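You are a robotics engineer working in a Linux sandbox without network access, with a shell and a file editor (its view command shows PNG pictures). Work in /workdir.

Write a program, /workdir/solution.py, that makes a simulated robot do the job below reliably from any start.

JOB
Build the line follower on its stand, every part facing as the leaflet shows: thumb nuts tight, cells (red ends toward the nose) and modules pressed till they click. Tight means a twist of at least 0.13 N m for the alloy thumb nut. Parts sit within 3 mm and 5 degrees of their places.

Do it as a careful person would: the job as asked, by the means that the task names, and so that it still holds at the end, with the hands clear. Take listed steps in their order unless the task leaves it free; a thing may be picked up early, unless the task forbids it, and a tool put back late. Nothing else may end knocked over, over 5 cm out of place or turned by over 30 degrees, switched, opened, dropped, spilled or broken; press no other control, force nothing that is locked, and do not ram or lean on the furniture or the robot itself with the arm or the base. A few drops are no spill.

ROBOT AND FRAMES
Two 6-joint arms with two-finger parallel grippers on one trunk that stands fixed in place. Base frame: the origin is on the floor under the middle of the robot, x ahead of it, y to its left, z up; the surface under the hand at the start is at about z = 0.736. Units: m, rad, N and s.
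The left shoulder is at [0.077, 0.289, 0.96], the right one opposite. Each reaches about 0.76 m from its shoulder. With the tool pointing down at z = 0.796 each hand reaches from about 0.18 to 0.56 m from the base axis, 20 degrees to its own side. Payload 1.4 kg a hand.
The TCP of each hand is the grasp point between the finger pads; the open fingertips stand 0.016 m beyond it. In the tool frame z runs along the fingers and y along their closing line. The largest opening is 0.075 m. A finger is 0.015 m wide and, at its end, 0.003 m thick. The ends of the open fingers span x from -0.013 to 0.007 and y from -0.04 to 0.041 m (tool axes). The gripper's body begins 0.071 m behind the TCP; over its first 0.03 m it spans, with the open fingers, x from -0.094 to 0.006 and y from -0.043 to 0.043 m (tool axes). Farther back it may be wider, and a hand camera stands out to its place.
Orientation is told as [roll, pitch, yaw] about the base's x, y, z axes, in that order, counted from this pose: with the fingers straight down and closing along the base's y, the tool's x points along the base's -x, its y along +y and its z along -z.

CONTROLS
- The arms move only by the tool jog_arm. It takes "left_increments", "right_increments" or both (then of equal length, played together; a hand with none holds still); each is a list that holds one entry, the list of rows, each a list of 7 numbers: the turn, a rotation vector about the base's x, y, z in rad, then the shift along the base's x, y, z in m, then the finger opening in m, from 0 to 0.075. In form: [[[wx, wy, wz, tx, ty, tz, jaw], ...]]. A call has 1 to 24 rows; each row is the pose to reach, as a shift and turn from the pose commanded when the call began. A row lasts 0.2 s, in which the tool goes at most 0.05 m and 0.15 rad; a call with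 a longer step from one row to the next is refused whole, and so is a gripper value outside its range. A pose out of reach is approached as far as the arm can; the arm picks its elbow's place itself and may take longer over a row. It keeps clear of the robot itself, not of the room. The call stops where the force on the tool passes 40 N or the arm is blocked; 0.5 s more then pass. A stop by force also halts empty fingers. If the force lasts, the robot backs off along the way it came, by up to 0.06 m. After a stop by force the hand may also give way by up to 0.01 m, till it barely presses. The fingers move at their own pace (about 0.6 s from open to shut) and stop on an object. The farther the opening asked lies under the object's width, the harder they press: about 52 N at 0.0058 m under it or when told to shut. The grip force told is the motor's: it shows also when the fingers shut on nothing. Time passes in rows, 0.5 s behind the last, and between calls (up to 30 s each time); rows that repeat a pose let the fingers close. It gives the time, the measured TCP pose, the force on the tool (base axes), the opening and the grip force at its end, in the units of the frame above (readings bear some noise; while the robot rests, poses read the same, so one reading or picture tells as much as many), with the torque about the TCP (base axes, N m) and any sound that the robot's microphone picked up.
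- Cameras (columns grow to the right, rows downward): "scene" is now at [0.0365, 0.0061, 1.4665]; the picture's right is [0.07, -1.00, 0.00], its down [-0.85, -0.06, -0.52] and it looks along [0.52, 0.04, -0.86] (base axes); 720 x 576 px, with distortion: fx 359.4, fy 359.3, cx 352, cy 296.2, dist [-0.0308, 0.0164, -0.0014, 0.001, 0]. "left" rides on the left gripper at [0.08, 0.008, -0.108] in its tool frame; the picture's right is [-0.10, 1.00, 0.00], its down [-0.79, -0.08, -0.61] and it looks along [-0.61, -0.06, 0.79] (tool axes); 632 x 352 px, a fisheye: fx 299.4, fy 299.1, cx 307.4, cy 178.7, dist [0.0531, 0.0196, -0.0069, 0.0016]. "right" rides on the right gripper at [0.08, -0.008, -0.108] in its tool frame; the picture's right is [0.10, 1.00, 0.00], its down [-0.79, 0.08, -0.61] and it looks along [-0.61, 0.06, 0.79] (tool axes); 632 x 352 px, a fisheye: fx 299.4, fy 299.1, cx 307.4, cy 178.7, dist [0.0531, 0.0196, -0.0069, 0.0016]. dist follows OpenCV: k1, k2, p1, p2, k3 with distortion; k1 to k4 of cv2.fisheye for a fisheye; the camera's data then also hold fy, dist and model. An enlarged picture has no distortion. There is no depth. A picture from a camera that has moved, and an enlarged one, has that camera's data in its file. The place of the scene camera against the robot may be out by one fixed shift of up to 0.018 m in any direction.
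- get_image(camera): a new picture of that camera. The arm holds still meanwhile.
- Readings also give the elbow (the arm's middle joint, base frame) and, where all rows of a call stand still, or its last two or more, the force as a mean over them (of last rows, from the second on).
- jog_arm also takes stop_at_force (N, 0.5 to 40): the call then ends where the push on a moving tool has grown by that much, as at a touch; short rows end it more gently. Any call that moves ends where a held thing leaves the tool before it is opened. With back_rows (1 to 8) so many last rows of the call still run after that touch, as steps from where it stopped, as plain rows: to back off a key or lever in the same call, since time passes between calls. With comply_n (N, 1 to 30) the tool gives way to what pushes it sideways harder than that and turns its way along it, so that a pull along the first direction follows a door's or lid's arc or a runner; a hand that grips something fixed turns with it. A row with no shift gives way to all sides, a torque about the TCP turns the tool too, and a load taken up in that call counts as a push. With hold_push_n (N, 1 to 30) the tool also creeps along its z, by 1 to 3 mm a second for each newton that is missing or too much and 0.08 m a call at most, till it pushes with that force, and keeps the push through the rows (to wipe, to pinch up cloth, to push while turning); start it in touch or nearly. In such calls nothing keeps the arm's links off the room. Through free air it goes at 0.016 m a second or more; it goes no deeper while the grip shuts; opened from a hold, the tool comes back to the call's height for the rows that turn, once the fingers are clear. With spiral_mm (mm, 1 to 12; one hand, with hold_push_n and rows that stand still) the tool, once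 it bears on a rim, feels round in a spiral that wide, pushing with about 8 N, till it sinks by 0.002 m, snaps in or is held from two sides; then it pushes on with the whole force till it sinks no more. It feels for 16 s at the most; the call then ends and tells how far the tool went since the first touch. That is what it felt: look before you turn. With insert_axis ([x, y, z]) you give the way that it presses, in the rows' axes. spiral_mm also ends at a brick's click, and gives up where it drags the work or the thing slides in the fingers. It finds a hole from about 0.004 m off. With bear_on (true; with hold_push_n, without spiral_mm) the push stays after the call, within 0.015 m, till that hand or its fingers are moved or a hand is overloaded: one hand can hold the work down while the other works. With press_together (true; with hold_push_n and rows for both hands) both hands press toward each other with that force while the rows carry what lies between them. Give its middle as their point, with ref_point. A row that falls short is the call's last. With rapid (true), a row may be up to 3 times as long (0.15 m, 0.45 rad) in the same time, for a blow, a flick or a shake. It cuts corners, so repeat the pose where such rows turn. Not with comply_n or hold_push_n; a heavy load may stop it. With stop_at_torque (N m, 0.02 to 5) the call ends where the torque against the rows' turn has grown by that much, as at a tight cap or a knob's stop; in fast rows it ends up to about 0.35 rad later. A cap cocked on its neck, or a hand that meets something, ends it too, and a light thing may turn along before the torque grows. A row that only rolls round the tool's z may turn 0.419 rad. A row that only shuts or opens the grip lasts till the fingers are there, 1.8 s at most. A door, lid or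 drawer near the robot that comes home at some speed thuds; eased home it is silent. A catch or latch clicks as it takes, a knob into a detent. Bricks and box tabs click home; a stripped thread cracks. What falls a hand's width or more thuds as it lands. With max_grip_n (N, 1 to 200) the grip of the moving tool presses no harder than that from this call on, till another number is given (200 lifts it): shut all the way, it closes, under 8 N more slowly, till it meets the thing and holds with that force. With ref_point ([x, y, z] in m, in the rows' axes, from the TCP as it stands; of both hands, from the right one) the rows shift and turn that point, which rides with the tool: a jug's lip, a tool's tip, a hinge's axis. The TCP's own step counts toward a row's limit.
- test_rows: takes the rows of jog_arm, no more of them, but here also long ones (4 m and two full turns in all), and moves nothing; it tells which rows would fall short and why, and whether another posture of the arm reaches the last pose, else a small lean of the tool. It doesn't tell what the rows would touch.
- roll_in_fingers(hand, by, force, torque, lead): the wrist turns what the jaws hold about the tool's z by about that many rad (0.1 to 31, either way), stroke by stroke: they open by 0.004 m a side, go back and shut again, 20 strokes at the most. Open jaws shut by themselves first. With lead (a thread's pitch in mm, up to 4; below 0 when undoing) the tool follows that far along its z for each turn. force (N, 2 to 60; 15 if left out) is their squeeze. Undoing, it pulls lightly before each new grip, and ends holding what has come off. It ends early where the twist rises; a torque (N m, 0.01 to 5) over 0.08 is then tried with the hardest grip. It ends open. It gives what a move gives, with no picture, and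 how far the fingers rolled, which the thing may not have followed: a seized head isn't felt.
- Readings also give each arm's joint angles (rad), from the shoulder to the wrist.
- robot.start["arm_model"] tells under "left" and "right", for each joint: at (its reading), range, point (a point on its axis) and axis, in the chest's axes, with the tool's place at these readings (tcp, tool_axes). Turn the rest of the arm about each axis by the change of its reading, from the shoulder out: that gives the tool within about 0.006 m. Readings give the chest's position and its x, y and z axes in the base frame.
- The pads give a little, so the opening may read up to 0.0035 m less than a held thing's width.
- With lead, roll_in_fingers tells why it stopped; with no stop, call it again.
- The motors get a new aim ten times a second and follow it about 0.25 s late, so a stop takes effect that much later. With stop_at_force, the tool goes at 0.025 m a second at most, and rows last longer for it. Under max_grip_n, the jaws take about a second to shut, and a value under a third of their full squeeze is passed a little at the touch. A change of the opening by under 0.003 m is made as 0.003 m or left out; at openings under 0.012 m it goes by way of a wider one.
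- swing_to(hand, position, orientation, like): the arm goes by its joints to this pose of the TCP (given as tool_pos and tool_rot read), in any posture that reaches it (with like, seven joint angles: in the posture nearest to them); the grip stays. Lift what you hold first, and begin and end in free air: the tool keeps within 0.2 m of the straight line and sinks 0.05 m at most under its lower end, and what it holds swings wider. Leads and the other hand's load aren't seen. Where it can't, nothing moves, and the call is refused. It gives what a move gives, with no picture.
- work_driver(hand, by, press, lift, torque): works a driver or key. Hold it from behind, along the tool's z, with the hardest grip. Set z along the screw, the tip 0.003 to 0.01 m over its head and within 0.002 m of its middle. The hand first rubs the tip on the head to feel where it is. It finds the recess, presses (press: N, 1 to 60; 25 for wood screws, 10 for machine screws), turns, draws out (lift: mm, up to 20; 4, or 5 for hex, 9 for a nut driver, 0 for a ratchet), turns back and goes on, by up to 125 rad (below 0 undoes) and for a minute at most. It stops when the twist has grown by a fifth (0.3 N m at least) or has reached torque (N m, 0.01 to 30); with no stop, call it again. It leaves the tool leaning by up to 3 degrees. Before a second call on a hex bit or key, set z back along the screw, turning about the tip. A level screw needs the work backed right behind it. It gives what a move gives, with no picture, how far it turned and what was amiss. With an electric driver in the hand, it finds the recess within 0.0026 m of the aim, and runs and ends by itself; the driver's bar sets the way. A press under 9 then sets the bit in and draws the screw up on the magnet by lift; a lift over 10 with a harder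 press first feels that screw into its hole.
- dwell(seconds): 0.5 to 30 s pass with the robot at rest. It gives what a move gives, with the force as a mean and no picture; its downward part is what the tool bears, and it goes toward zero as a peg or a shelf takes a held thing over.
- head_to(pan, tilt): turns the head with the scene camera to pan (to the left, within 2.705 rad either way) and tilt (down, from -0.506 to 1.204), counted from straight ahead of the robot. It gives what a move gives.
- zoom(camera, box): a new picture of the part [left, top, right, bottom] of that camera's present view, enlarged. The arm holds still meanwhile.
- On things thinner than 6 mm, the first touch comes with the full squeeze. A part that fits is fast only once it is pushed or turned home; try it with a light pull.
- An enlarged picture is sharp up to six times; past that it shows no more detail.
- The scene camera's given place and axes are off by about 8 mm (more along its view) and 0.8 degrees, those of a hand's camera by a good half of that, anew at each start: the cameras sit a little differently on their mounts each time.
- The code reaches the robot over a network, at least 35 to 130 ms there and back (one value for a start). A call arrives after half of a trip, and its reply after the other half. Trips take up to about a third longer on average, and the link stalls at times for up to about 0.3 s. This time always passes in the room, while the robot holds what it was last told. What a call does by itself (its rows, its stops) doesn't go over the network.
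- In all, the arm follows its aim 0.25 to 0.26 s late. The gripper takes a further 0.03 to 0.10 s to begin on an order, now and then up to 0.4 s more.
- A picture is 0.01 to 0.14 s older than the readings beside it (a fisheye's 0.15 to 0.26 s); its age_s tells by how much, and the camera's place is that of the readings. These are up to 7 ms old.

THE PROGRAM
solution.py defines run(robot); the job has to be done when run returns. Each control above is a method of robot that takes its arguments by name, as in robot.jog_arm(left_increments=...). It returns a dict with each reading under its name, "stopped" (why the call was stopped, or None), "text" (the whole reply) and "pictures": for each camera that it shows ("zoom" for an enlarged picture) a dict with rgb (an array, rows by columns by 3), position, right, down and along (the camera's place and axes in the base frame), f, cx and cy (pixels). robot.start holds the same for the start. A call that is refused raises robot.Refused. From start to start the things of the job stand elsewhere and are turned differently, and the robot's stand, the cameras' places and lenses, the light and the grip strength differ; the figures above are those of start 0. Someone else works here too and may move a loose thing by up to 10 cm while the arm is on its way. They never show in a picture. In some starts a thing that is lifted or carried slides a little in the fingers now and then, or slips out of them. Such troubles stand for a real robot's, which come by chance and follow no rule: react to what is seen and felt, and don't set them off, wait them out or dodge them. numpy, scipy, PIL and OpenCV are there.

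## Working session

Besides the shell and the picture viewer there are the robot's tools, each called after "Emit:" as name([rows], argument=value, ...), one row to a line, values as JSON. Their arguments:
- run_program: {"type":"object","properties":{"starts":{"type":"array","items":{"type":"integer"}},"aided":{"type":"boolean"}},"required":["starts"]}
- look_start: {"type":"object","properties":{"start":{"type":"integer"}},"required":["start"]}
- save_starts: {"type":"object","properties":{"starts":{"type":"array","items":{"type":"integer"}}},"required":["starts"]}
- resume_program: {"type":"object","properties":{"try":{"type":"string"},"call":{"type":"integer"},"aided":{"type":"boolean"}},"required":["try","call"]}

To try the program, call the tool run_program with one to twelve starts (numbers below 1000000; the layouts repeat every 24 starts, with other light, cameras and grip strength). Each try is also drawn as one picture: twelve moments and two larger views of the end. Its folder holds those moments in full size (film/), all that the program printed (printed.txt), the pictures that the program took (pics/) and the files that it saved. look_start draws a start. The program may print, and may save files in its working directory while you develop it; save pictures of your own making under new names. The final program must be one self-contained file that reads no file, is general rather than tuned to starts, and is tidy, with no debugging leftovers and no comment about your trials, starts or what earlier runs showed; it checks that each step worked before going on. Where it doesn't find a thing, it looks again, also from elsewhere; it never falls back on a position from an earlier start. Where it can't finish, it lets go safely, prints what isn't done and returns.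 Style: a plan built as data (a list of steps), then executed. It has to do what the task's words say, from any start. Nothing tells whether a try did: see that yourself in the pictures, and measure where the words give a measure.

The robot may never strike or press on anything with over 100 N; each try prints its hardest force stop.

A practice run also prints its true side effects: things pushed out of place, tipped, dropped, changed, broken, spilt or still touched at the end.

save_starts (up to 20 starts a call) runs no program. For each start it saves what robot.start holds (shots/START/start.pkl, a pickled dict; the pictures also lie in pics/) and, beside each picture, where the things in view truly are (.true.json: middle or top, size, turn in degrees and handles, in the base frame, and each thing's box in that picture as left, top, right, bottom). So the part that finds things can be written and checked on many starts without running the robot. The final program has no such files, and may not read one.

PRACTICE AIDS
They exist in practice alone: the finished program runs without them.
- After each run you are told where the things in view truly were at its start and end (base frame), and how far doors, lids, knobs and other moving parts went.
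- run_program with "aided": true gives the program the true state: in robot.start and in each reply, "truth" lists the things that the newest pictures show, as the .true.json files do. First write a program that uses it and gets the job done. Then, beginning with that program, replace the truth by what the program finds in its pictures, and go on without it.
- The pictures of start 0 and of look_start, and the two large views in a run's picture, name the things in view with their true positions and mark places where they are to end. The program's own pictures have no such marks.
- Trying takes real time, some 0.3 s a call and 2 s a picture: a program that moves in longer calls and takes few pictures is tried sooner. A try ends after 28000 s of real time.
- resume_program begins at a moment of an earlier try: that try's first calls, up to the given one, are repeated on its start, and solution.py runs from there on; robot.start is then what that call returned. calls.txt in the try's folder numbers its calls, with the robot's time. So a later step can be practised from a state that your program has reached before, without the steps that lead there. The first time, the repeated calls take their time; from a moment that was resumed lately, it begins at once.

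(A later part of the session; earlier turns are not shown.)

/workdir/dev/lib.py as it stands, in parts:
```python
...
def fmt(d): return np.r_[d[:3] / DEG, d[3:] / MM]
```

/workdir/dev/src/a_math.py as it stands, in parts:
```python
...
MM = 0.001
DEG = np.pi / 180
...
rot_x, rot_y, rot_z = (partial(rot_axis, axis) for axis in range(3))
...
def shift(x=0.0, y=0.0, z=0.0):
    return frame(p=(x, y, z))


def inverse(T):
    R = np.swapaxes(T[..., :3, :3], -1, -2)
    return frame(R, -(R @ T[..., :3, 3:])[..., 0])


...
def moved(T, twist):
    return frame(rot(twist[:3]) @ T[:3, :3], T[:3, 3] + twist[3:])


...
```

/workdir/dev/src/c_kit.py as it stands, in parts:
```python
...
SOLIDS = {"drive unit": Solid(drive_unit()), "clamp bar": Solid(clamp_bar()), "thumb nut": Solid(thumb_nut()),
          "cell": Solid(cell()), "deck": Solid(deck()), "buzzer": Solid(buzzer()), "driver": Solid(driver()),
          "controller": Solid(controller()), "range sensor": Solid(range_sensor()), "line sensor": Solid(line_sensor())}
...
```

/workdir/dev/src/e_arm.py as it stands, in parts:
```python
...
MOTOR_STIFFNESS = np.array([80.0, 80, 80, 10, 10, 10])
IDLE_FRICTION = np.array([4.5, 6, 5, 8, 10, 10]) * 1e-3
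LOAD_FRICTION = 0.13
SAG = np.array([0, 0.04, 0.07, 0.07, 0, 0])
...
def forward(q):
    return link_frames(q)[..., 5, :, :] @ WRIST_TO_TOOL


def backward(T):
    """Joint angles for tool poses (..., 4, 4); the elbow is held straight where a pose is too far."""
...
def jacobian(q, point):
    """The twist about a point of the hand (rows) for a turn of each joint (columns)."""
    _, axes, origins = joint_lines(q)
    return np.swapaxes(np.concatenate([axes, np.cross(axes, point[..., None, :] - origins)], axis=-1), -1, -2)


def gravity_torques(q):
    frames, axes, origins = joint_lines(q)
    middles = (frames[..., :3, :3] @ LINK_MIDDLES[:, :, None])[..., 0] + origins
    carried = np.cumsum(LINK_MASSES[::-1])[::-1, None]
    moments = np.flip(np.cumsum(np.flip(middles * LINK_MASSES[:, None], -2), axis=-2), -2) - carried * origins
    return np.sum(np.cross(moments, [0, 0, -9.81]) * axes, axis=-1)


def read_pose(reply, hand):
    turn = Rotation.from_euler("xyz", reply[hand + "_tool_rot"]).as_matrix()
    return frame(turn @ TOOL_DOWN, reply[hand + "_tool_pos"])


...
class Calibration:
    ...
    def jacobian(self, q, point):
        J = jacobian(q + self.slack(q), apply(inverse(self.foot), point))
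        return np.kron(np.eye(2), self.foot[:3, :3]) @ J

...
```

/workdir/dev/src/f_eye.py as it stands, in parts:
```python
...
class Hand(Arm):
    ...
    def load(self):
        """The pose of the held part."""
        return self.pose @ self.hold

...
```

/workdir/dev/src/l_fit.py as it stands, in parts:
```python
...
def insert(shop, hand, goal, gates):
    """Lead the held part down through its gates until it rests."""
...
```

```bash
cd /workdir/dev; ./L 020 170 | grep -v '^\[[0-9]* [0-9]*s\] study' | sed -n '14,125p'
```

```text
[37 116s] look 0.63 341 [0.39 -0.58 -0.07 3.99 -5.62 1.02]
[39 121s] travel left 8 to [-262.36 55.93 159.61] miss [0.2 -0.03 -0.24 1.08 0.5 1.77] None
[40 121s] look 0.75 743 [-0.28 -0.01 -0.06 -0.62 -1.18 -1.59]
[41 121s] PARTS thum [246. -180. -6.] rang [425. -72. 8.] cont [400. -140. 3.] driv [398. 19. 9.] line [371. 106. 7.] line [176. -74. 7.] thum [311. -25. 6.] buzz [336. 1
[41 121s] === STEP 0 near drive unit
[41 121s] start drive unit 0.48 left width 8.0 24.0 along [0. 0. -1.] tip [-17.85 -61.5 5.64] 1
[42 129s] travel left 19 to [-236.17 -13.48 85.12] miss [-0.01 -0.12 1.07 -1.22 -2.38 0.98] None
[43 129s] look 0.65 340 [-0.09 -0.11 0.02 1.22 -0.75 0.26]
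[44 129s] found off by [0.15 -1.71 0.09 0.96 -0.04 -0.54]
[45 132s] at grip [0.32 -0.15 -0. 2.66 0.92 2.6]
[48 134s] settled [-0.23 -0.15 -0.14 -0.14 -0.5 -1.35] [-0.74 -1.03 1.39]
[49 135s] gripped 7.6 of 8.0 58.5
[51 137s] look 0.48 101 [-0.33 0.75 -0.18 2.24 -0.2 -2.09]
[51 137s] held 0.68 [-0.79 -0.63 -0.64 0.51 0.12 -0.04]
[51 137s] stop 0.0 True [114. -41.16 36.5] tilt 0.0 along [-0.01 -0.01 -1.] 24.0
[52 141s] travel left 14 to [94.59 -74.76 94.35] miss [-0.81 0.39 -0.2 -1.67 -1.9 -3.15] None
[53 141s] look 0.71 719 [0.11 -0.7 -0.14 -1.02 4.71 0.2]
[53 141s] held 0.69 [0.2 -0.05 0.13 0.01 0.04 -0.01]
[55 143s] look 0.65 501 [-0.17 0.01 0.22 -1.61 1.28 -0.09]
[55 143s] held 0.65 [-0.14 0.11 -0.03 -0.11 -0.05 0.03]
[55 143s] line up [0.32 -0.15 -0.33 2.33 -0.13 0.3]
[57 145s] look 0.64 504 [-0.03 -0.06 -0.01 0.25 -0.27 -0.39]
[57 145s] held 0.63 [0.04 -0.05 0.02 0.01 -0. -0.]
[57 145s] line up [0.02 0.06 -0.12 0.2 -0.4 0.48]
[58 147s] dipped [-0.34 0.27 0.12 -0.86 -3.12 18.75] gate 26 [-0.54 -0.33 1.4]
[59 147s] look 0.63 489 [0.06 0.06 -0.01 0.02 0.35 0.58]
[59 147s] held 0.62 [0.01 0.09 0.01 -0.01 -0. 0.]
[59 147s] seen [-0.31 0.32 0.1 -0.74 -3.1 19.4]
[63 151s] look 0.62 460 [-0.11 -0.02 -0.07 -0.17 -0.5 -0.7]
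[63 151s] held 0.62 [0.03 0.09 0.07 -0.01 0. -0.]
[63 151s] line up [-0.39 -0.33 0.21 0.11 0.55 1.11]
[67 155s] look 0.62 457 [0.02 -0.02 0.04 0.05 0.03 -0.47]
[67 155s] held 0.61 [0.05 -0.04 0.02 -0.02 -0. 0.]
[67 155s] line up [-0.34 -0.29 0.23 0.08 0.56 1.12]
[71 158s] look 0.62 457 [-0.09 0.07 -0.04 -0.11 -0.19 -0.01]
[71 158s] held 0.62 [0.02 0.04 0.04 0.01 -0. 0.01]
[71 158s] line up [-0.33 -0.35 -0.14 0.65 1.11 1.78]
[75 164s] dipped [0.1 -0.02 0.03 -0.37 -0.9 0.81] gate 7.5 [0.01 -0. 0.9]
[76 164s] look 0.61 477 [0.1 -0.01 0.05 0.13 0.82 1.48]
[76 164s] held 0.69 [-0. 0.06 0.09 0.07 -0. -0.]
[76 164s] seen [0.07 0.05 -0.01 -0.27 -0.37 2.33]
[77 166s] down [0.06 0.06 -0.01 0.06 -0.04 0.22] [0.11 -0.72 1.1]
[80 168s] look 0.6 486 [0.45 0.01 0.02 -0.02 -0.66 -2.09]
[80 168s] located drive unit 0.81 [0.21 -0.04 -0.02 0.2 0.92 0.04]
[80 168s] TRUTH drive [114.2 -40.3 36.5] y0 t9 chass [-0.4 -0.1 37.5] y0 t0
[80 168s] done 0 47 s 39 calls
[80 168s] === STEP 1 far drive unit
[80 168s] start drive unit 1.4 left width 8.0 24.0 along [0. 0. -1.] tip [12. -61.5 14.05] 1
[81 173s] travel left 17 to [-307.07 -9.82 93.71] miss [0.3 0.24 -0.15 -1.97 1.28 1.16] None
[82 173s] look 0.74 349 [-0.16 0.24 -0.19 2.33 -0.43 -0.57]
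[83 173s] found off by [0.49 -1.67 -0.27 0.65 -0.5 0.8]
[84 176s] at grip [0.3 0.04 -0.12 -0.32 1.34 0.73]
[86 177s] settled [-0.11 0.44 -0.32 -0.68 0.21 0.28] [1.11 -3.07 0.78]
[87 178s] gripped 7.6 of 8.0 58.2
[89 180s] look 0.58 140 [0.08 0.4 0.01 0.04 0.08 -0.78]
[89 180s] held 0.68 [-0.38 1.56 -0.63 0.44 0.16 -0.01]
[89 180s] stop 0.84 True [114. 41.16 36.5] tilt 40.0 along [0.67 -0.01 -0.74] 24.0
[90 185s] travel left 18 to [80.01 71.94 83.45] miss [-0.58 1.08 0.76 -5.35 -0.88 -7.96] None
[91 185s] look 0.73 656 [0.59 0.32 0.01 -1.38 0.25 0.73]
[91 185s] held 0.87 [0.01 -0.19 0.08 0.09 0.05 0.03]
[96 190s] look 0.65 513 [0. -0.05 -0.04 -0.46 0.18 -1.18]
[96 190s] held 0.82 [-0.11 0.13 0.03 0.13 0. -0.14]
[96 190s] line up [0.53 0.7 -0.08 1.73 0.54 3.22]
[100 194s] look 0.67 520 [-0.05 0.04 0.01 -0.28 0.04 -0.11]
[100 194s] held 0.83 [0. -0.06 0.04 -0. -0.01 0.04]
[100 194s] line up [0.24 0.1 -0.06 1.27 0.21 0.65]
[101 197s] dipped [-0.14 -0. 0.14 -1.45 3.31 20.48] gate 26 [0.29 0.56 1.8]
[102 197s] look 0.64 477 [0.12 -0.12 -0.04 0.5 0.19 1.26]
[102 197s] held 0.84 [0.04 0.04 -0.02 -0.07 0. -0.]
[102 197s] seen [-0.18 -0.04 0.06 -0.94 3.39 21.67]
[107 202s] look 0.62 415 [-0.13 0.18 0.17 -0.34 0.42 -2.21]
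[107 202s] held 0.63 [0.05 0.02 0.1 -0.07 -0.01 0.15]
[107 202s] line up [0.09 -0.15 -0.17 0.83 0.1 3.37]
[111 206s] look 0.66 440 [-0. -0.09 0.05 0.1 0.37 0.87]
[111 206s] held 0.71 [-0.03 -0.02 0.03 -0.02 -0.01 -0.01]
[111 206s] line up [-0.33 0.31 0.03 -0.17 -0.18 -0.3]
[112 208s] dipped [0.07 -0.04 0.03 -0.69 -0.81 -0.31] gate 7.5 [-1.32 -3.16 -0.1]
[113 208s] look 0.62 419 [0.05 -0.1 -0.01 0.36 0.55 1.21]
[113 208s] held 0.63 [0.01 0.01 0.01 0.02 -0.01 0.02]
[113 208s] seen [-0.05 -0.15 -0.03 -0.27 -0.67 0.81]
[113 208s] down [-0.05 -0.15 -0.03 -0.27 -0.67 0.81] [-1.32 -3.16 -0.1]
[116 212s] look 0.61 550 [-0.24 0.05 -0.02 -0.37 -0.25 -2.02]
[116 212s] located drive unit 0.57 [-0.22 -0.07 0.18 -0.26 -0.45 0.19]
[116 212s] TRUTH drive [114.2 39.4 36.5] y180 t51 drive [114. -41.3 36.5] y0 t9 chass [-0.4 -0.1 37.5] y0 t0
[116 212s] done 1 44 s 36 calls
[116 212s] === STEP 2 clamp bar
[116 212s] start clamp bar 2.04 left width 18.0 34.0 along [0. 0.34 -0.94] tip [0. -28.77 2.19] 1
[117 216s] travel left 15 to [-395.39 -51.34 62.65] miss [0.54 0.1 0.2 -1.39 2.9 3.42] None
[118 216s] look 0.6 273 [-0.28 -0.61 -0.15 -1.3 0.26 -0.53]
[119 216s] found off by [-0.33 -0.27 -0.2 -0.05 0.58 0.57]
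[120 219s] at grip [0.12 -0.12 0.1 -0.62 0.92 -0.48]
[120 219s] settled [0.12 -0.12 0.1 -0.62 0.92 -0.48] [0.24 -0.55 2.3]
[121 220s] gripped 16.8 of 18.0 43.6
[123 221s] look 0.56 126 [-0.09 0.78 0.1 1.9 -1.88 1.78]
[123 221s] held 0.66 [-0.06 -0.02 -0.2 0.44 -0.07 0.05]
[123 221s] stop 0.19 True [114. 0. 51.8] tilt 0.0 along [0. 0.34 -0.94] 34.0
[124 226s] travel left 15 to [119.15 -33.45 98.06] miss [0.27 -0.5 -0.23 5.23 -0.73 3.09] None
[125 226s] look 0.79 843 [-0.05 0. -0.1 0.06 1.43 0.29]
[125 226s] held 0.63 [-0.05 0.07 0.06 -0.05 0.01 -0.02]
[130 231s] look 0.75 506 [0.02 -0.05 0.04 0.31 0.22 -0.01]
[130 231s] slide search 0.59 0.88 [0.07 38.99 -0.06 2.99 -0.1 8.65]
[130 231s] held 0.88 [0.1 38.97 -0.06 3.01 -0.08 8.61]
[130 231s] line up [38.47 0.07 0.38 -0.88 -7.37 25.06]
[134 235s] look 0.62 560 [0.04 0.24 -0.18 1.82 3.45 -0.92]
[134 235s] slide search 0.49 0.49 [-0.01 -1.53 -0.01 -0.17 -0.04 -0.05]
[134 235s] held 0.49 [0.03 -0.2 -0.05 0.17 0.01 0.01]
[134 235s] line up [5.43 -2.96 -4.76 -3.73 -4.31 -3.34]
[138 239s] look 0.66 542 [0.12 -0.02 -0.1 0.64 0.75 0.13]
[138 239s] slide search 0.46 0.44 [0.03 -0.88 0. 0.09 0.02 -0.39]
[138 239s] held 0.46 [-0.12 0.17 0.15 -0.01 -0.09 -0.01]
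[138 239s] line up [3.26 -1.37 -1.8 -2.83 -1.31 -1.72]
[142 245s] dipped [0.1 0.03 0.7 -3.03 -0.32 10.28] gate 17.2 [1.49 -1.1 2.09]
```

```bash
cd /workdir/dev; cat mont.py | head -20; cat > M <<'E'
#!/usr/bin/env python
# M run cols size call_tag...
import sys,glob,cv2,numpy as np
run,cols,size=sys.argv[1],int(sys.argv[2]),int(sys.argv[3]);ims=[]
for a in sys.argv[4:]:
    n,_,t=a.partition('_')
    for f in sorted(glob.glob(f'/workdir/runs/{run}*/s{int(n):04d}_{t}*.jpg')):
        im=cv2.resize(cv2.imread(f),(size,size),interpolation=cv2.INTER_AREA);cv2.putText(im,f.split('/')[-1][1:-4],(3,14),0,.5,(0,255,255),1);ims.append(im)
while len(ims)%cols: ims.append(ims[0]*0)
cv2.imwrite('/workdir/pics/m1.png',np.vstack([np.hstack(ims[i:i+cols]) for i in range(0,len(ims),cols)]))
E
chmod +x M; ./M 020 3 420 76 113 123 125 130 134; python - <<'E'
import pickle,numpy as np
L=pickle.load(open('/workdir/runs/020_start12/log.pkl','rb'))
for i in range(124,131):
    n,k,e,t=L[i]
    if n=='jog_arm': print(i,len(k['left_increments'][0]),np.round(np.array(k['left_increments'][0][-1])*1e3,1),e['left_tool_pos'],e['left_ft_force'],e['left_finger_gap'],e['left_grasp_force'])
E
```

```text
import sys,cv2,numpy as np,glob,os
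def mont(ims,cols,w=None,labels=None,out='/workdir/pics/m1.png',gain=1):
    ims=[cv2.imread(i) if isinstance(i,str) else i for i in ims]
    w=w or ims[0].shape[1]
    ims=[cv2.resize(i,(w,int(round(i.shape[0]*w/i.shape[1]))),interpolation=cv2.INTER_AREA if w<i.shape[1] else cv2.INTER_CUBIC) for i in ims]
    h=max(i.shape[0] for i in ims);rows=-(-len(ims)//cols);M=np.zeros((rows*h,cols*w,3),'u1')
    for k,i in enumerate(ims):
        i=np.clip(i*float(gain),0,255).astype('u1')
        if labels: cv2.putText(i,str(labels[k]),(4,16),0,.55,(0,255,255),1,cv2.LINE_AA)
        M[k//cols*h:k//cols*h+i.shape[0],k%cols*w:(k%cols+1)*w]=i
    cv2.imwrite(out,M)
if __name__=='__main__':
    f=sys.argv[3:];mont(f,int(sys.argv[1]),int(sys.argv[2]),[os.path.basename(x)[:-4] for x in f])
124 16 [ -37.3  -31.4   -7.7   84.4 -521.3   18.4   10. ] [0.4802, 0.025, 0.8479] [-6.1, 6.0, -1.4] 0.0168 43.9
126 5 [  5.8  10.4   6.7  -0.8   9.2 -18.4  10. ] [0.4782, 0.0325, 0.8347] [-2.1, 2.8, 2.3] 0.0168 43.7
127 2 [ -3.8 -15.9  -3.4   1.8  -3.4   3.   10. ] [0.4804, 0.0306, 0.8353] [-1.7, 1.8, 0.8] 0.0168 44.0
128 2 [ 11.2   7.8 -13.   -1.8   2.   -0.7  10. ] [0.4806, 0.0305, 0.8354] [-1.9, 0.6, 1.2] 0.0168 43.4
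129 2 [ 2.6 -0.1 -6.6  0.1  0.3 -0.6 10. ] [0.4807, 0.0308, 0.8355] [-1.2, 0.4, 1.5] 0.0168 44.1
```

View /workdir/pics/m1.png

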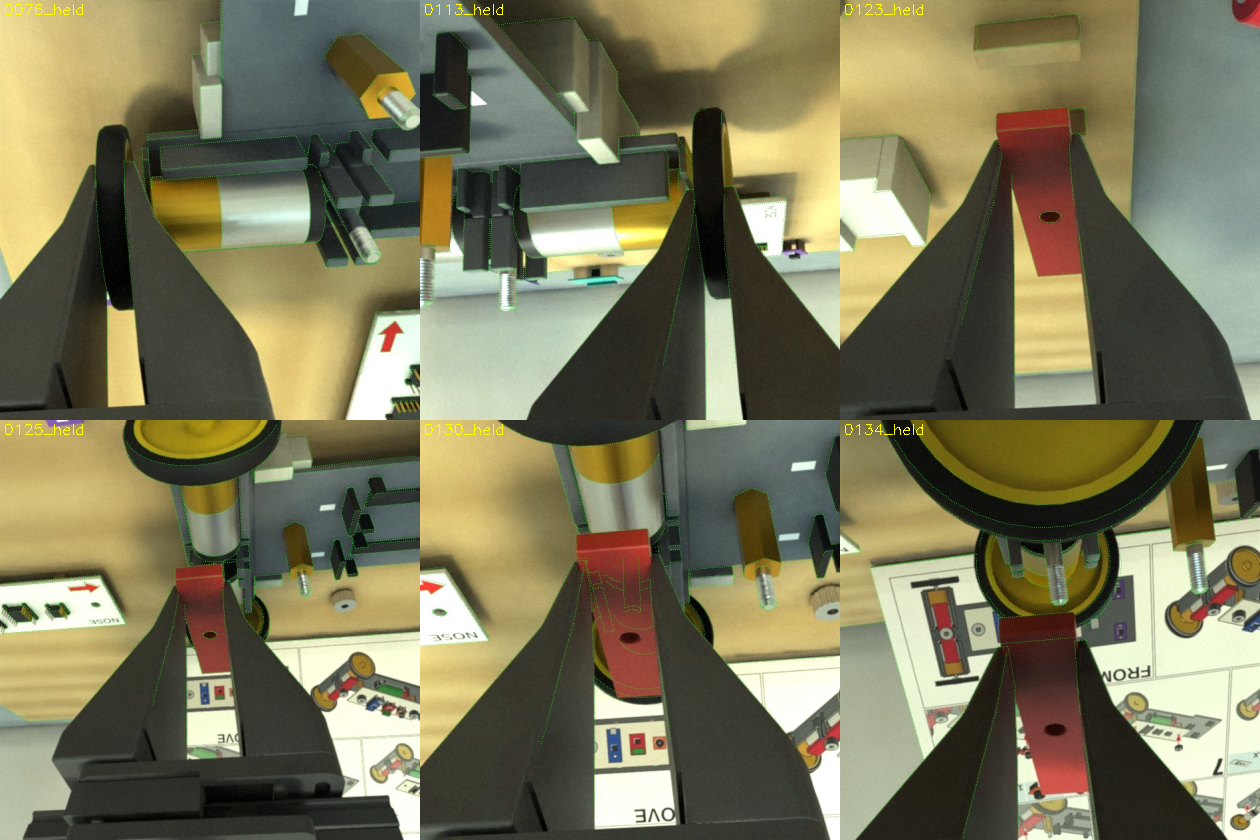

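```bash
cd /workdir/dev; cat > lags.py <<'E'
from lib import *
def moves(run):
    L=pickle.load(open(glob.glob(f'/workdir/runs/{run}*/log.pkl')[0],'rb'));out=[]
    for h,side in(('left',1),('right',-1)):
        S=inverse(shift(.06,.3*side,.96));aim=S@read_pose(L[0][2],h);m=backward(aim)
        for i,(n,k,e,t) in enumerate(L):
            if n=='jog_arm' and h+'_increments' in k:
                rows=[moved(aim,np.array(r[:6])) for r in k[h+'_increments'][0]];A=backward(np.array([aim]+rows));m2=backward(S@read_pose(e,h))
                out.append(dict(i=i,h=h,A=A,m0=m,m=m2,gap=e[h+'_finger_gap'],gf=e[h+'_grasp_force'],F=e[h+'_ft_force']));m=m2;aim=forward(m2) if e['stopped'] else rows[-1]
    return out
if __name__=='__main__':
    M=[x for x in moves(sys.argv[1]) if x['h']==sys.argv[2] and int(sys.argv[3])<=x['i']<=int(sys.argv[4])]
    for x in M:
        tq=gravity_torques(x['m'])/MOTOR_STIFFNESS;lag=x['A'][-1]-x['m']+SAG*tq;fr=IDLE_FRICTION+LOAD_FRICTION*abs(tq);d=x['m']-x['m0']
        print('%3d %2d'%(x['i'],len(x['A'])-1),'|'.join('%5.0f %5.1f'%(np.clip(a*1e3,-999,999),b*1e3) for a,b in zip(d,lag)),' fr',(fr*1e3).round()[1:4],'g%.0f'%x['gf'])
E
python lags.py 020 left 42 129
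```

```text
 42 20  -358  -1.9| -239  28.0|  614   5.5| -366  -8.2| -327  -1.4|  999  12.7  fr [21. 13.  8.] g0
 45  6     8   5.7|   52  27.4|   38  13.8| -101 -10.0|   30  10.0|   20  15.6  fr [21. 12.  8.] g0
 46  2     7   3.7|   -0  29.4|    2  -2.5|   -1   1.3|    0  -0.9|    8   9.5  fr [21. 12.  8.] g0
 47  2    -2  -0.8|    0  30.2|   -1   0.9|    1  -0.5|    0  -0.8|    6   8.3  fr [21. 12.  8.] g0
 48  2    -1   0.4|   10  22.6|   -1   0.6|   -0   0.2|   -2   0.9|   -6  -7.6  fr [21. 12.  8.] g0
 49  2    -1   1.1|   -1   1.4|    1  -0.6|   -1   1.1|   -2   2.8|   -2   2.5  fr [21. 12.  8.] g58
 50  4    -0   1.8|  -48 -26.0|  -44 -13.4|   96   9.9|    0   0.4|    1   1.0  fr [21. 13.  8.] g58
 52 15  -763  -0.7|  357  22.0| -694  12.7|  352 -17.1|   -9  -4.6| -748  -7.1  fr [24. 13. 10.] g58
 54  4   -12  -5.7|    1   5.7|   38  13.0|  -42 -14.0|  -12 -15.3|  -23  -8.1  fr [24. 13. 10.] g58
 56  2    -4  -7.3|    1  -0.6|    0   0.9|   -6  -9.6|   -4 -14.3|    0   0.4  fr [24. 13. 10.] g58
 58  5     2  -0.6|   11  19.4|   11  21.2|  -14 -16.5|    2  -1.1|   -0   1.5  fr [25. 13. 10.] g58
 60  5     4   4.6|   12  31.4|   27   2.1|  -40  -9.2|    1  -0.1|    5   9.6  fr [25. 13. 10.] g58
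 61  2     0   7.5|   -4 -23.9|    1  -1.4|   -3 -14.6|   -1   1.1|   -1  13.2  fr [25. 13. 10.] g58
 62  2    -5   2.0|    1  -0.9|    0  -0.1|   -8  -9.6|  -10 -12.3|   -0   0.1  fr [25. 13. 10.] g58
 64  2     1   0.6|    1 -25.0|   -3  -0.5|    4  -0.2|   -1 -12.7|    0  -0.3  fr [25. 13. 10.] g58
 65  2     0   0.5|    0 -26.0|   -1   1.2|    1  -0.7|    3  -2.1|    1  12.3  fr [25. 13. 10.] g57
 66  2     1  -0.6|   -1 -24.9|    1  -1.5|   -2   1.8|   -1 -13.9|   -1  -0.0  fr [25. 13. 10.] g58
 68  2    -1  -0.1|    1 -26.1|   -1  -1.1|    2   1.4|   -1 -13.1|   -1   0.7  fr [25. 13. 10.] g58
 69  2     1  -1.3|   -2 -25.3|    3  -3.0|   -4   4.1|    3  -2.0|   -1  -9.5  fr [25. 13.  9.] g58
 70  2    -0  -0.9|   -1 -26.2|    3  -3.5|   -2   2.4|   -3 -12.3|   -7  -7.7  fr [25. 13. 10.] g58
 72  2     4   6.8|   -3 -27.2|    3  -2.6|   -2   3.4|   13   7.8|   11  13.3  fr [25. 13.  9.] g58
 73  2    -1  -1.3|   -1 -28.0|    1  -0.5|   -1   1.2|   -1 -18.8|    1 -11.9  fr [25. 13.  9.] g58
 74  2    -0  -1.1|   -0 -28.5|   -1   1.0|    2  -2.0|   -4 -16.7|   -7  -8.1  fr [25. 13.  9.] g57
 75  5     0  -0.0|    6  34.0|   18  -6.5|  -22   3.8|    2   0.2|    0   2.6  fr [25. 13.  9.] g58
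 77  3     0   2.4|    6  30.5|   -4   1.6|   -0 -12.9|    1   9.3|    0   5.4  fr [25. 13. 10.] g58
 78  2     0  -1.6|    0  -0.1|   -4   3.5|    3  -3.4|    0  -0.3|    0   0.5  fr [25. 13. 10.] g0
 79  4     1   0.0|  -32 -19.4|  -47 -17.8|   74  11.8|   -0   0.6|   -0   5.1  fr [24. 13.  9.] g0
 81 18   999   3.6| -277 -24.8|  466  16.2| -190  -9.0|  -10   1.6| -999 -13.7  fr [22. 13.  8.] g0
 84  6    14   3.5|   49  27.7|   47  13.0|  -94  -7.8|   39   8.8|   17   7.6  fr [22. 13.  8.] g0
 85  2    -7  -8.2|   -2   1.5|   -1   0.6|    3   9.6|  -18 -10.1|   -2 -11.5  fr [22. 13.  8.] g0
 86  2     3  -0.3|    3  27.5|   -1   0.7|    1  -1.2|   10  13.0|    4  13.7  fr [22. 13.  9.] g0
 87  2     1  -1.4|   -2   2.2|    0  -0.5|   -0   0.3|    1  -1.4|    4  -5.1  fr [22. 13.  9.] g58
 88  4     0   1.0|  -48 -23.8|  -47 -13.6|   97   7.1|   -1   0.5|    0   2.0  fr [22. 13.  9.] g58
 90 19  -773  -3.0|  377  28.7| -585  -6.3| -137  -7.8|  623  13.7|  999   2.2  fr [26. 14. 15.] g58
 92  4    -3  -9.0|   25  28.6|   -9 -26.3|  -18  -5.3|    8  24.6|   -1   1.0  fr [26. 14. 15.] g59
 93  2     2   1.1|   -5   5.1|    3 -33.6|    1  24.2|    4  29.2|   -0   0.5  fr [26. 14. 15.] g59
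 94  2     7   6.7|    1  -1.0|   -1   1.2|  -12 -11.0|   22  26.4|   -1   1.6  fr [26. 14. 15.] g58
 95  2     1   6.7|    1  -1.4|    1  -1.2|    8  14.3|    4  27.6|    1  -0.4  fr [26. 14. 15.] g58
 97  2    -6 -11.5|   -1 -34.1|   -2  -2.0|    6  -2.5|  -17  -8.9|    0 -11.7  fr [26. 14. 15.] g58
 98  2    -7  -8.0|   -2   2.3|   -9 -25.4|   11  14.0|   -2   3.1|   -2   0.8  fr [26. 14. 15.] g58
 99  2     8   4.9|    0  -0.0|    1  -1.3|   -4 -17.3|    5  26.2|   -1 -10.4  fr [26. 14. 15.] g58
101  5    -5  -1.2|    7  30.0|   11   9.7|  -19 -13.9|   -2  -0.6|   -1   0.1  fr [26. 14. 15.] g58
103  5    -5  -4.8|   -1  -7.8|   69  -3.8|  -70   0.0|   -8   0.8|   -6  -1.3  fr [26. 14. 15.] g58
104  2     4  -1.3|   -7 -30.3|    4  -4.0|   -3   2.8|    4  28.5|    1  -0.0  fr [26. 14. 15.] g57
105  2     0  -1.4|    3 -34.8|   -5   5.3|    5  -4.9|    1  28.1|    1  -1.3  fr [26. 14. 15.] g58
106  2     0  -1.4|    0 -33.8|    0  -0.0|    0  -0.0|    0  29.0|    0  -0.9  fr [26. 14. 15.] g58
108  2    -0  -1.1|  -10 -27.1|    3  -4.4|   -4   6.4|    6  27.4|   -5  -8.3  fr [26. 14. 15.] g58
109  2    -4 -10.6|   -1   0.9|    5  -5.2|   10  10.6|  -17  -6.6|    9   7.8  fr [26. 14. 15.] g58
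110  2     4  -1.4|    1  -1.5|    0  -0.5|  -13  -9.4|   16  25.5|   -0 -14.7  fr [26. 14. 15.] g58
112  5    -1  -1.2|   11  32.7|   15  -7.3|  -19   5.6|   -3   0.4|   -2   0.4  fr [26. 14. 15.] g58
114  2     1  -1.1|    0   1.4|   -4   1.1|    2   1.0|    2   0.3|    1   0.0  fr [26. 14. 15.] g0
115  4     1  -0.9|  -50  -9.2|  -21 -41.8|   50  34.6|   -0   1.1|   -1   3.0  fr [26. 14. 16.] g0
117 16   931   5.1| -488 -21.3|  894  17.9| -347 -12.1| -499  -9.0| -558  -7.3  fr [20. 13. 14.] g0
120  6   -10  -2.1|   71  21.1|   38  12.8| -103  -9.2|   -6  -4.7|    0   2.7  fr [21. 12. 13.] g0
121  2     2   0.5|   -1   1.3|   -1   0.6|    1  -1.0|    0   0.2|    0   0.8  fr [21. 12. 13.] g44
122  4    -0   2.1|  -76 -16.9|  -38 -14.0|   91  20.6|   -1   0.3|   -1   3.2  fr [20. 13. 14.] g44
124 16  -999  -1.5|  297  27.2| -670  -9.5|  423   8.3| -396 -10.0| -999  -6.2  fr [24. 14. 13.] g44
126  5    10   3.0|   -0  32.6|   52   2.0|  -40 -11.1|    1  -7.5|    2  -0.0  fr [24. 14. 13.] g44
127  2    -2  -1.2|   -1  29.5|    1  -1.4|  -13  -6.8|   -3 -10.7|   -2   1.0  fr [24. 14. 13.] g44
128  2    -0  -0.7|   -1  30.4|    1  -1.1|   -3   2.7|   -1 -10.9|    5  10.7  fr [24. 14. 13.] g43
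129  2    -0  -0.2|    1  30.2|   -2   2.2|    2  -2.2|   -3  -8.6|    3  15.1  fr [24. 14. 13.] g44
```

```bash
cd /workdir/dev; cat > flex.py <<'E'
from lags import *
import re
def pairs(run,cp):
    L=pickle.load(open(glob.glob(f'/workdir/runs/{run}*/log.pkl')[0],'rb'));M=moves(run);txt=open(glob.glob(f'/workdir/runs/{run}*/log.txt')[0]).read()
    dk=[x for x in L[0][2]['truth'] if x['name']=='upper deck'][0];Rb=rot_z(dk['yaw']*DEG);prev=None;out=[]
    for m in re.finditer(r'\[(\d+) \d+s\]   look ([\d.]+) (\d+) \[(.*?)\]',txt):
        i=int(m[1])-cp;d=np.array(m[4].split(),float)*np.r_[[DEG]*3,[MM]*3];h=L[i][1]['camera'];x=[x for x in M if x['h']==h and x['i']<i][-1]
        cur=dict(h=h,q=x['m'],lag=x['A'][-1]-x['m'],ok=int(m[3])>250,i=i)
        if prev and prev['h']==h and abs(cur['q']-prev['q']).max()<.08 and cur['ok'] and prev['ok'] and abs(x['F'][2])<4:
            J=np.kron(np.eye(2),Rb.T)@jacobian(cur['q'],forward(cur['q'])[:3,3]);out.append((J*-(cur['lag']-prev['lag']),d,i))
        prev=cur
    return out
P=sum((pairs(r,0) for r in sys.argv[1:]),[]);W=1/np.r_[[.001]*3,[.0002]*3]
A=np.vstack([p[0]*W[:,None] for p in P]);b=np.concatenate([p[1]*W for p in P])
w=np.ones(len(b))
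for _ in range(5):
    c=np.linalg.lstsq(A*w[:,None],b*w,rcond=None)[0];w=1/np.sqrt(1+((A@c-b)/2)**2)
print(len(P),'flex',c,'sd',np.sqrt(np.diag(np.linalg.inv((A*w[:,None]).T@(A*w[:,None])))))
print('before',fmt(np.median(abs(b.reshape(-1,6)),0)*1.48/W),'after',fmt(np.median(abs((A@c-b).reshape(-1,6)),0)*1.48/W))
E
python flex.py 020; python - <<'E'
import sys;sys.path.insert(0,'/workdir/dev')
import os;os.chdir('/workdir/dev')
from lib import *
import io
class U(pickle.Unpickler):
    def persistent_load(s,k): return SOLIDS.get(k)
    def find_class(s,m,n): return globals()[n] if n in globals() and isinstance(globals()[n],type) and not m.startswith('numpy') else super().find_class(m,n)
f=sorted(glob.glob('../runs/020*/cp_*'));print([(os.path.basename(x),os.path.getsize(x)) for x in f])
w=U(open(f[-1],'rb')).load()
for h in w.hands: print(h.calibration.values[6:18]*1e3,np.sqrt(np.diag(h.calibration.covariance))[12:18]*1e3,h.trim*1e3)
E
```

```text
21 flex [-0.014  0.058  0.021  0.052  0.066  0.038] sd [0.028 0.003 0.011 0.012 0.015 0.023]
before [0.074 0.059 0.059 0.252 0.37  0.829] after [0.043 0.065 0.041 0.168 0.318 0.178]
[('cp_0041_ready.pkl', 5946536), ('cp_0051_held.pkl', 5947300), ('cp_0080_after0.pkl', 5948605), ('cp_0089_held.pkl', 5949180), ('cp_0116_after1.pkl', 5950340), ('cp_0123_held.pkl', 5950911)]
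[  2.743 -22.45   48.72  -15.092  54.652  35.305   0.      1.163  -3.015   7.569  -0.989  -0.313] [0.1   0.651 2.747 3.18  4.74  9.949] [[ 1.329  3.269 -2.537 -1.292 13.631  0.757]
 [ 4.783  4.408  7.793 -3.767 -3.053  0.839]]
[  -4.586  -46.363  103.184 -237.206    6.103  -13.657    0.       2.709    1.926   -0.514    1.144   -1.346] [ 0.1    1.046  3.835 13.939 14.451  9.967] [[0. 0. 0. 0. 0. 0.]
 [0. 0. 0. 0. 0. 0.]]
```

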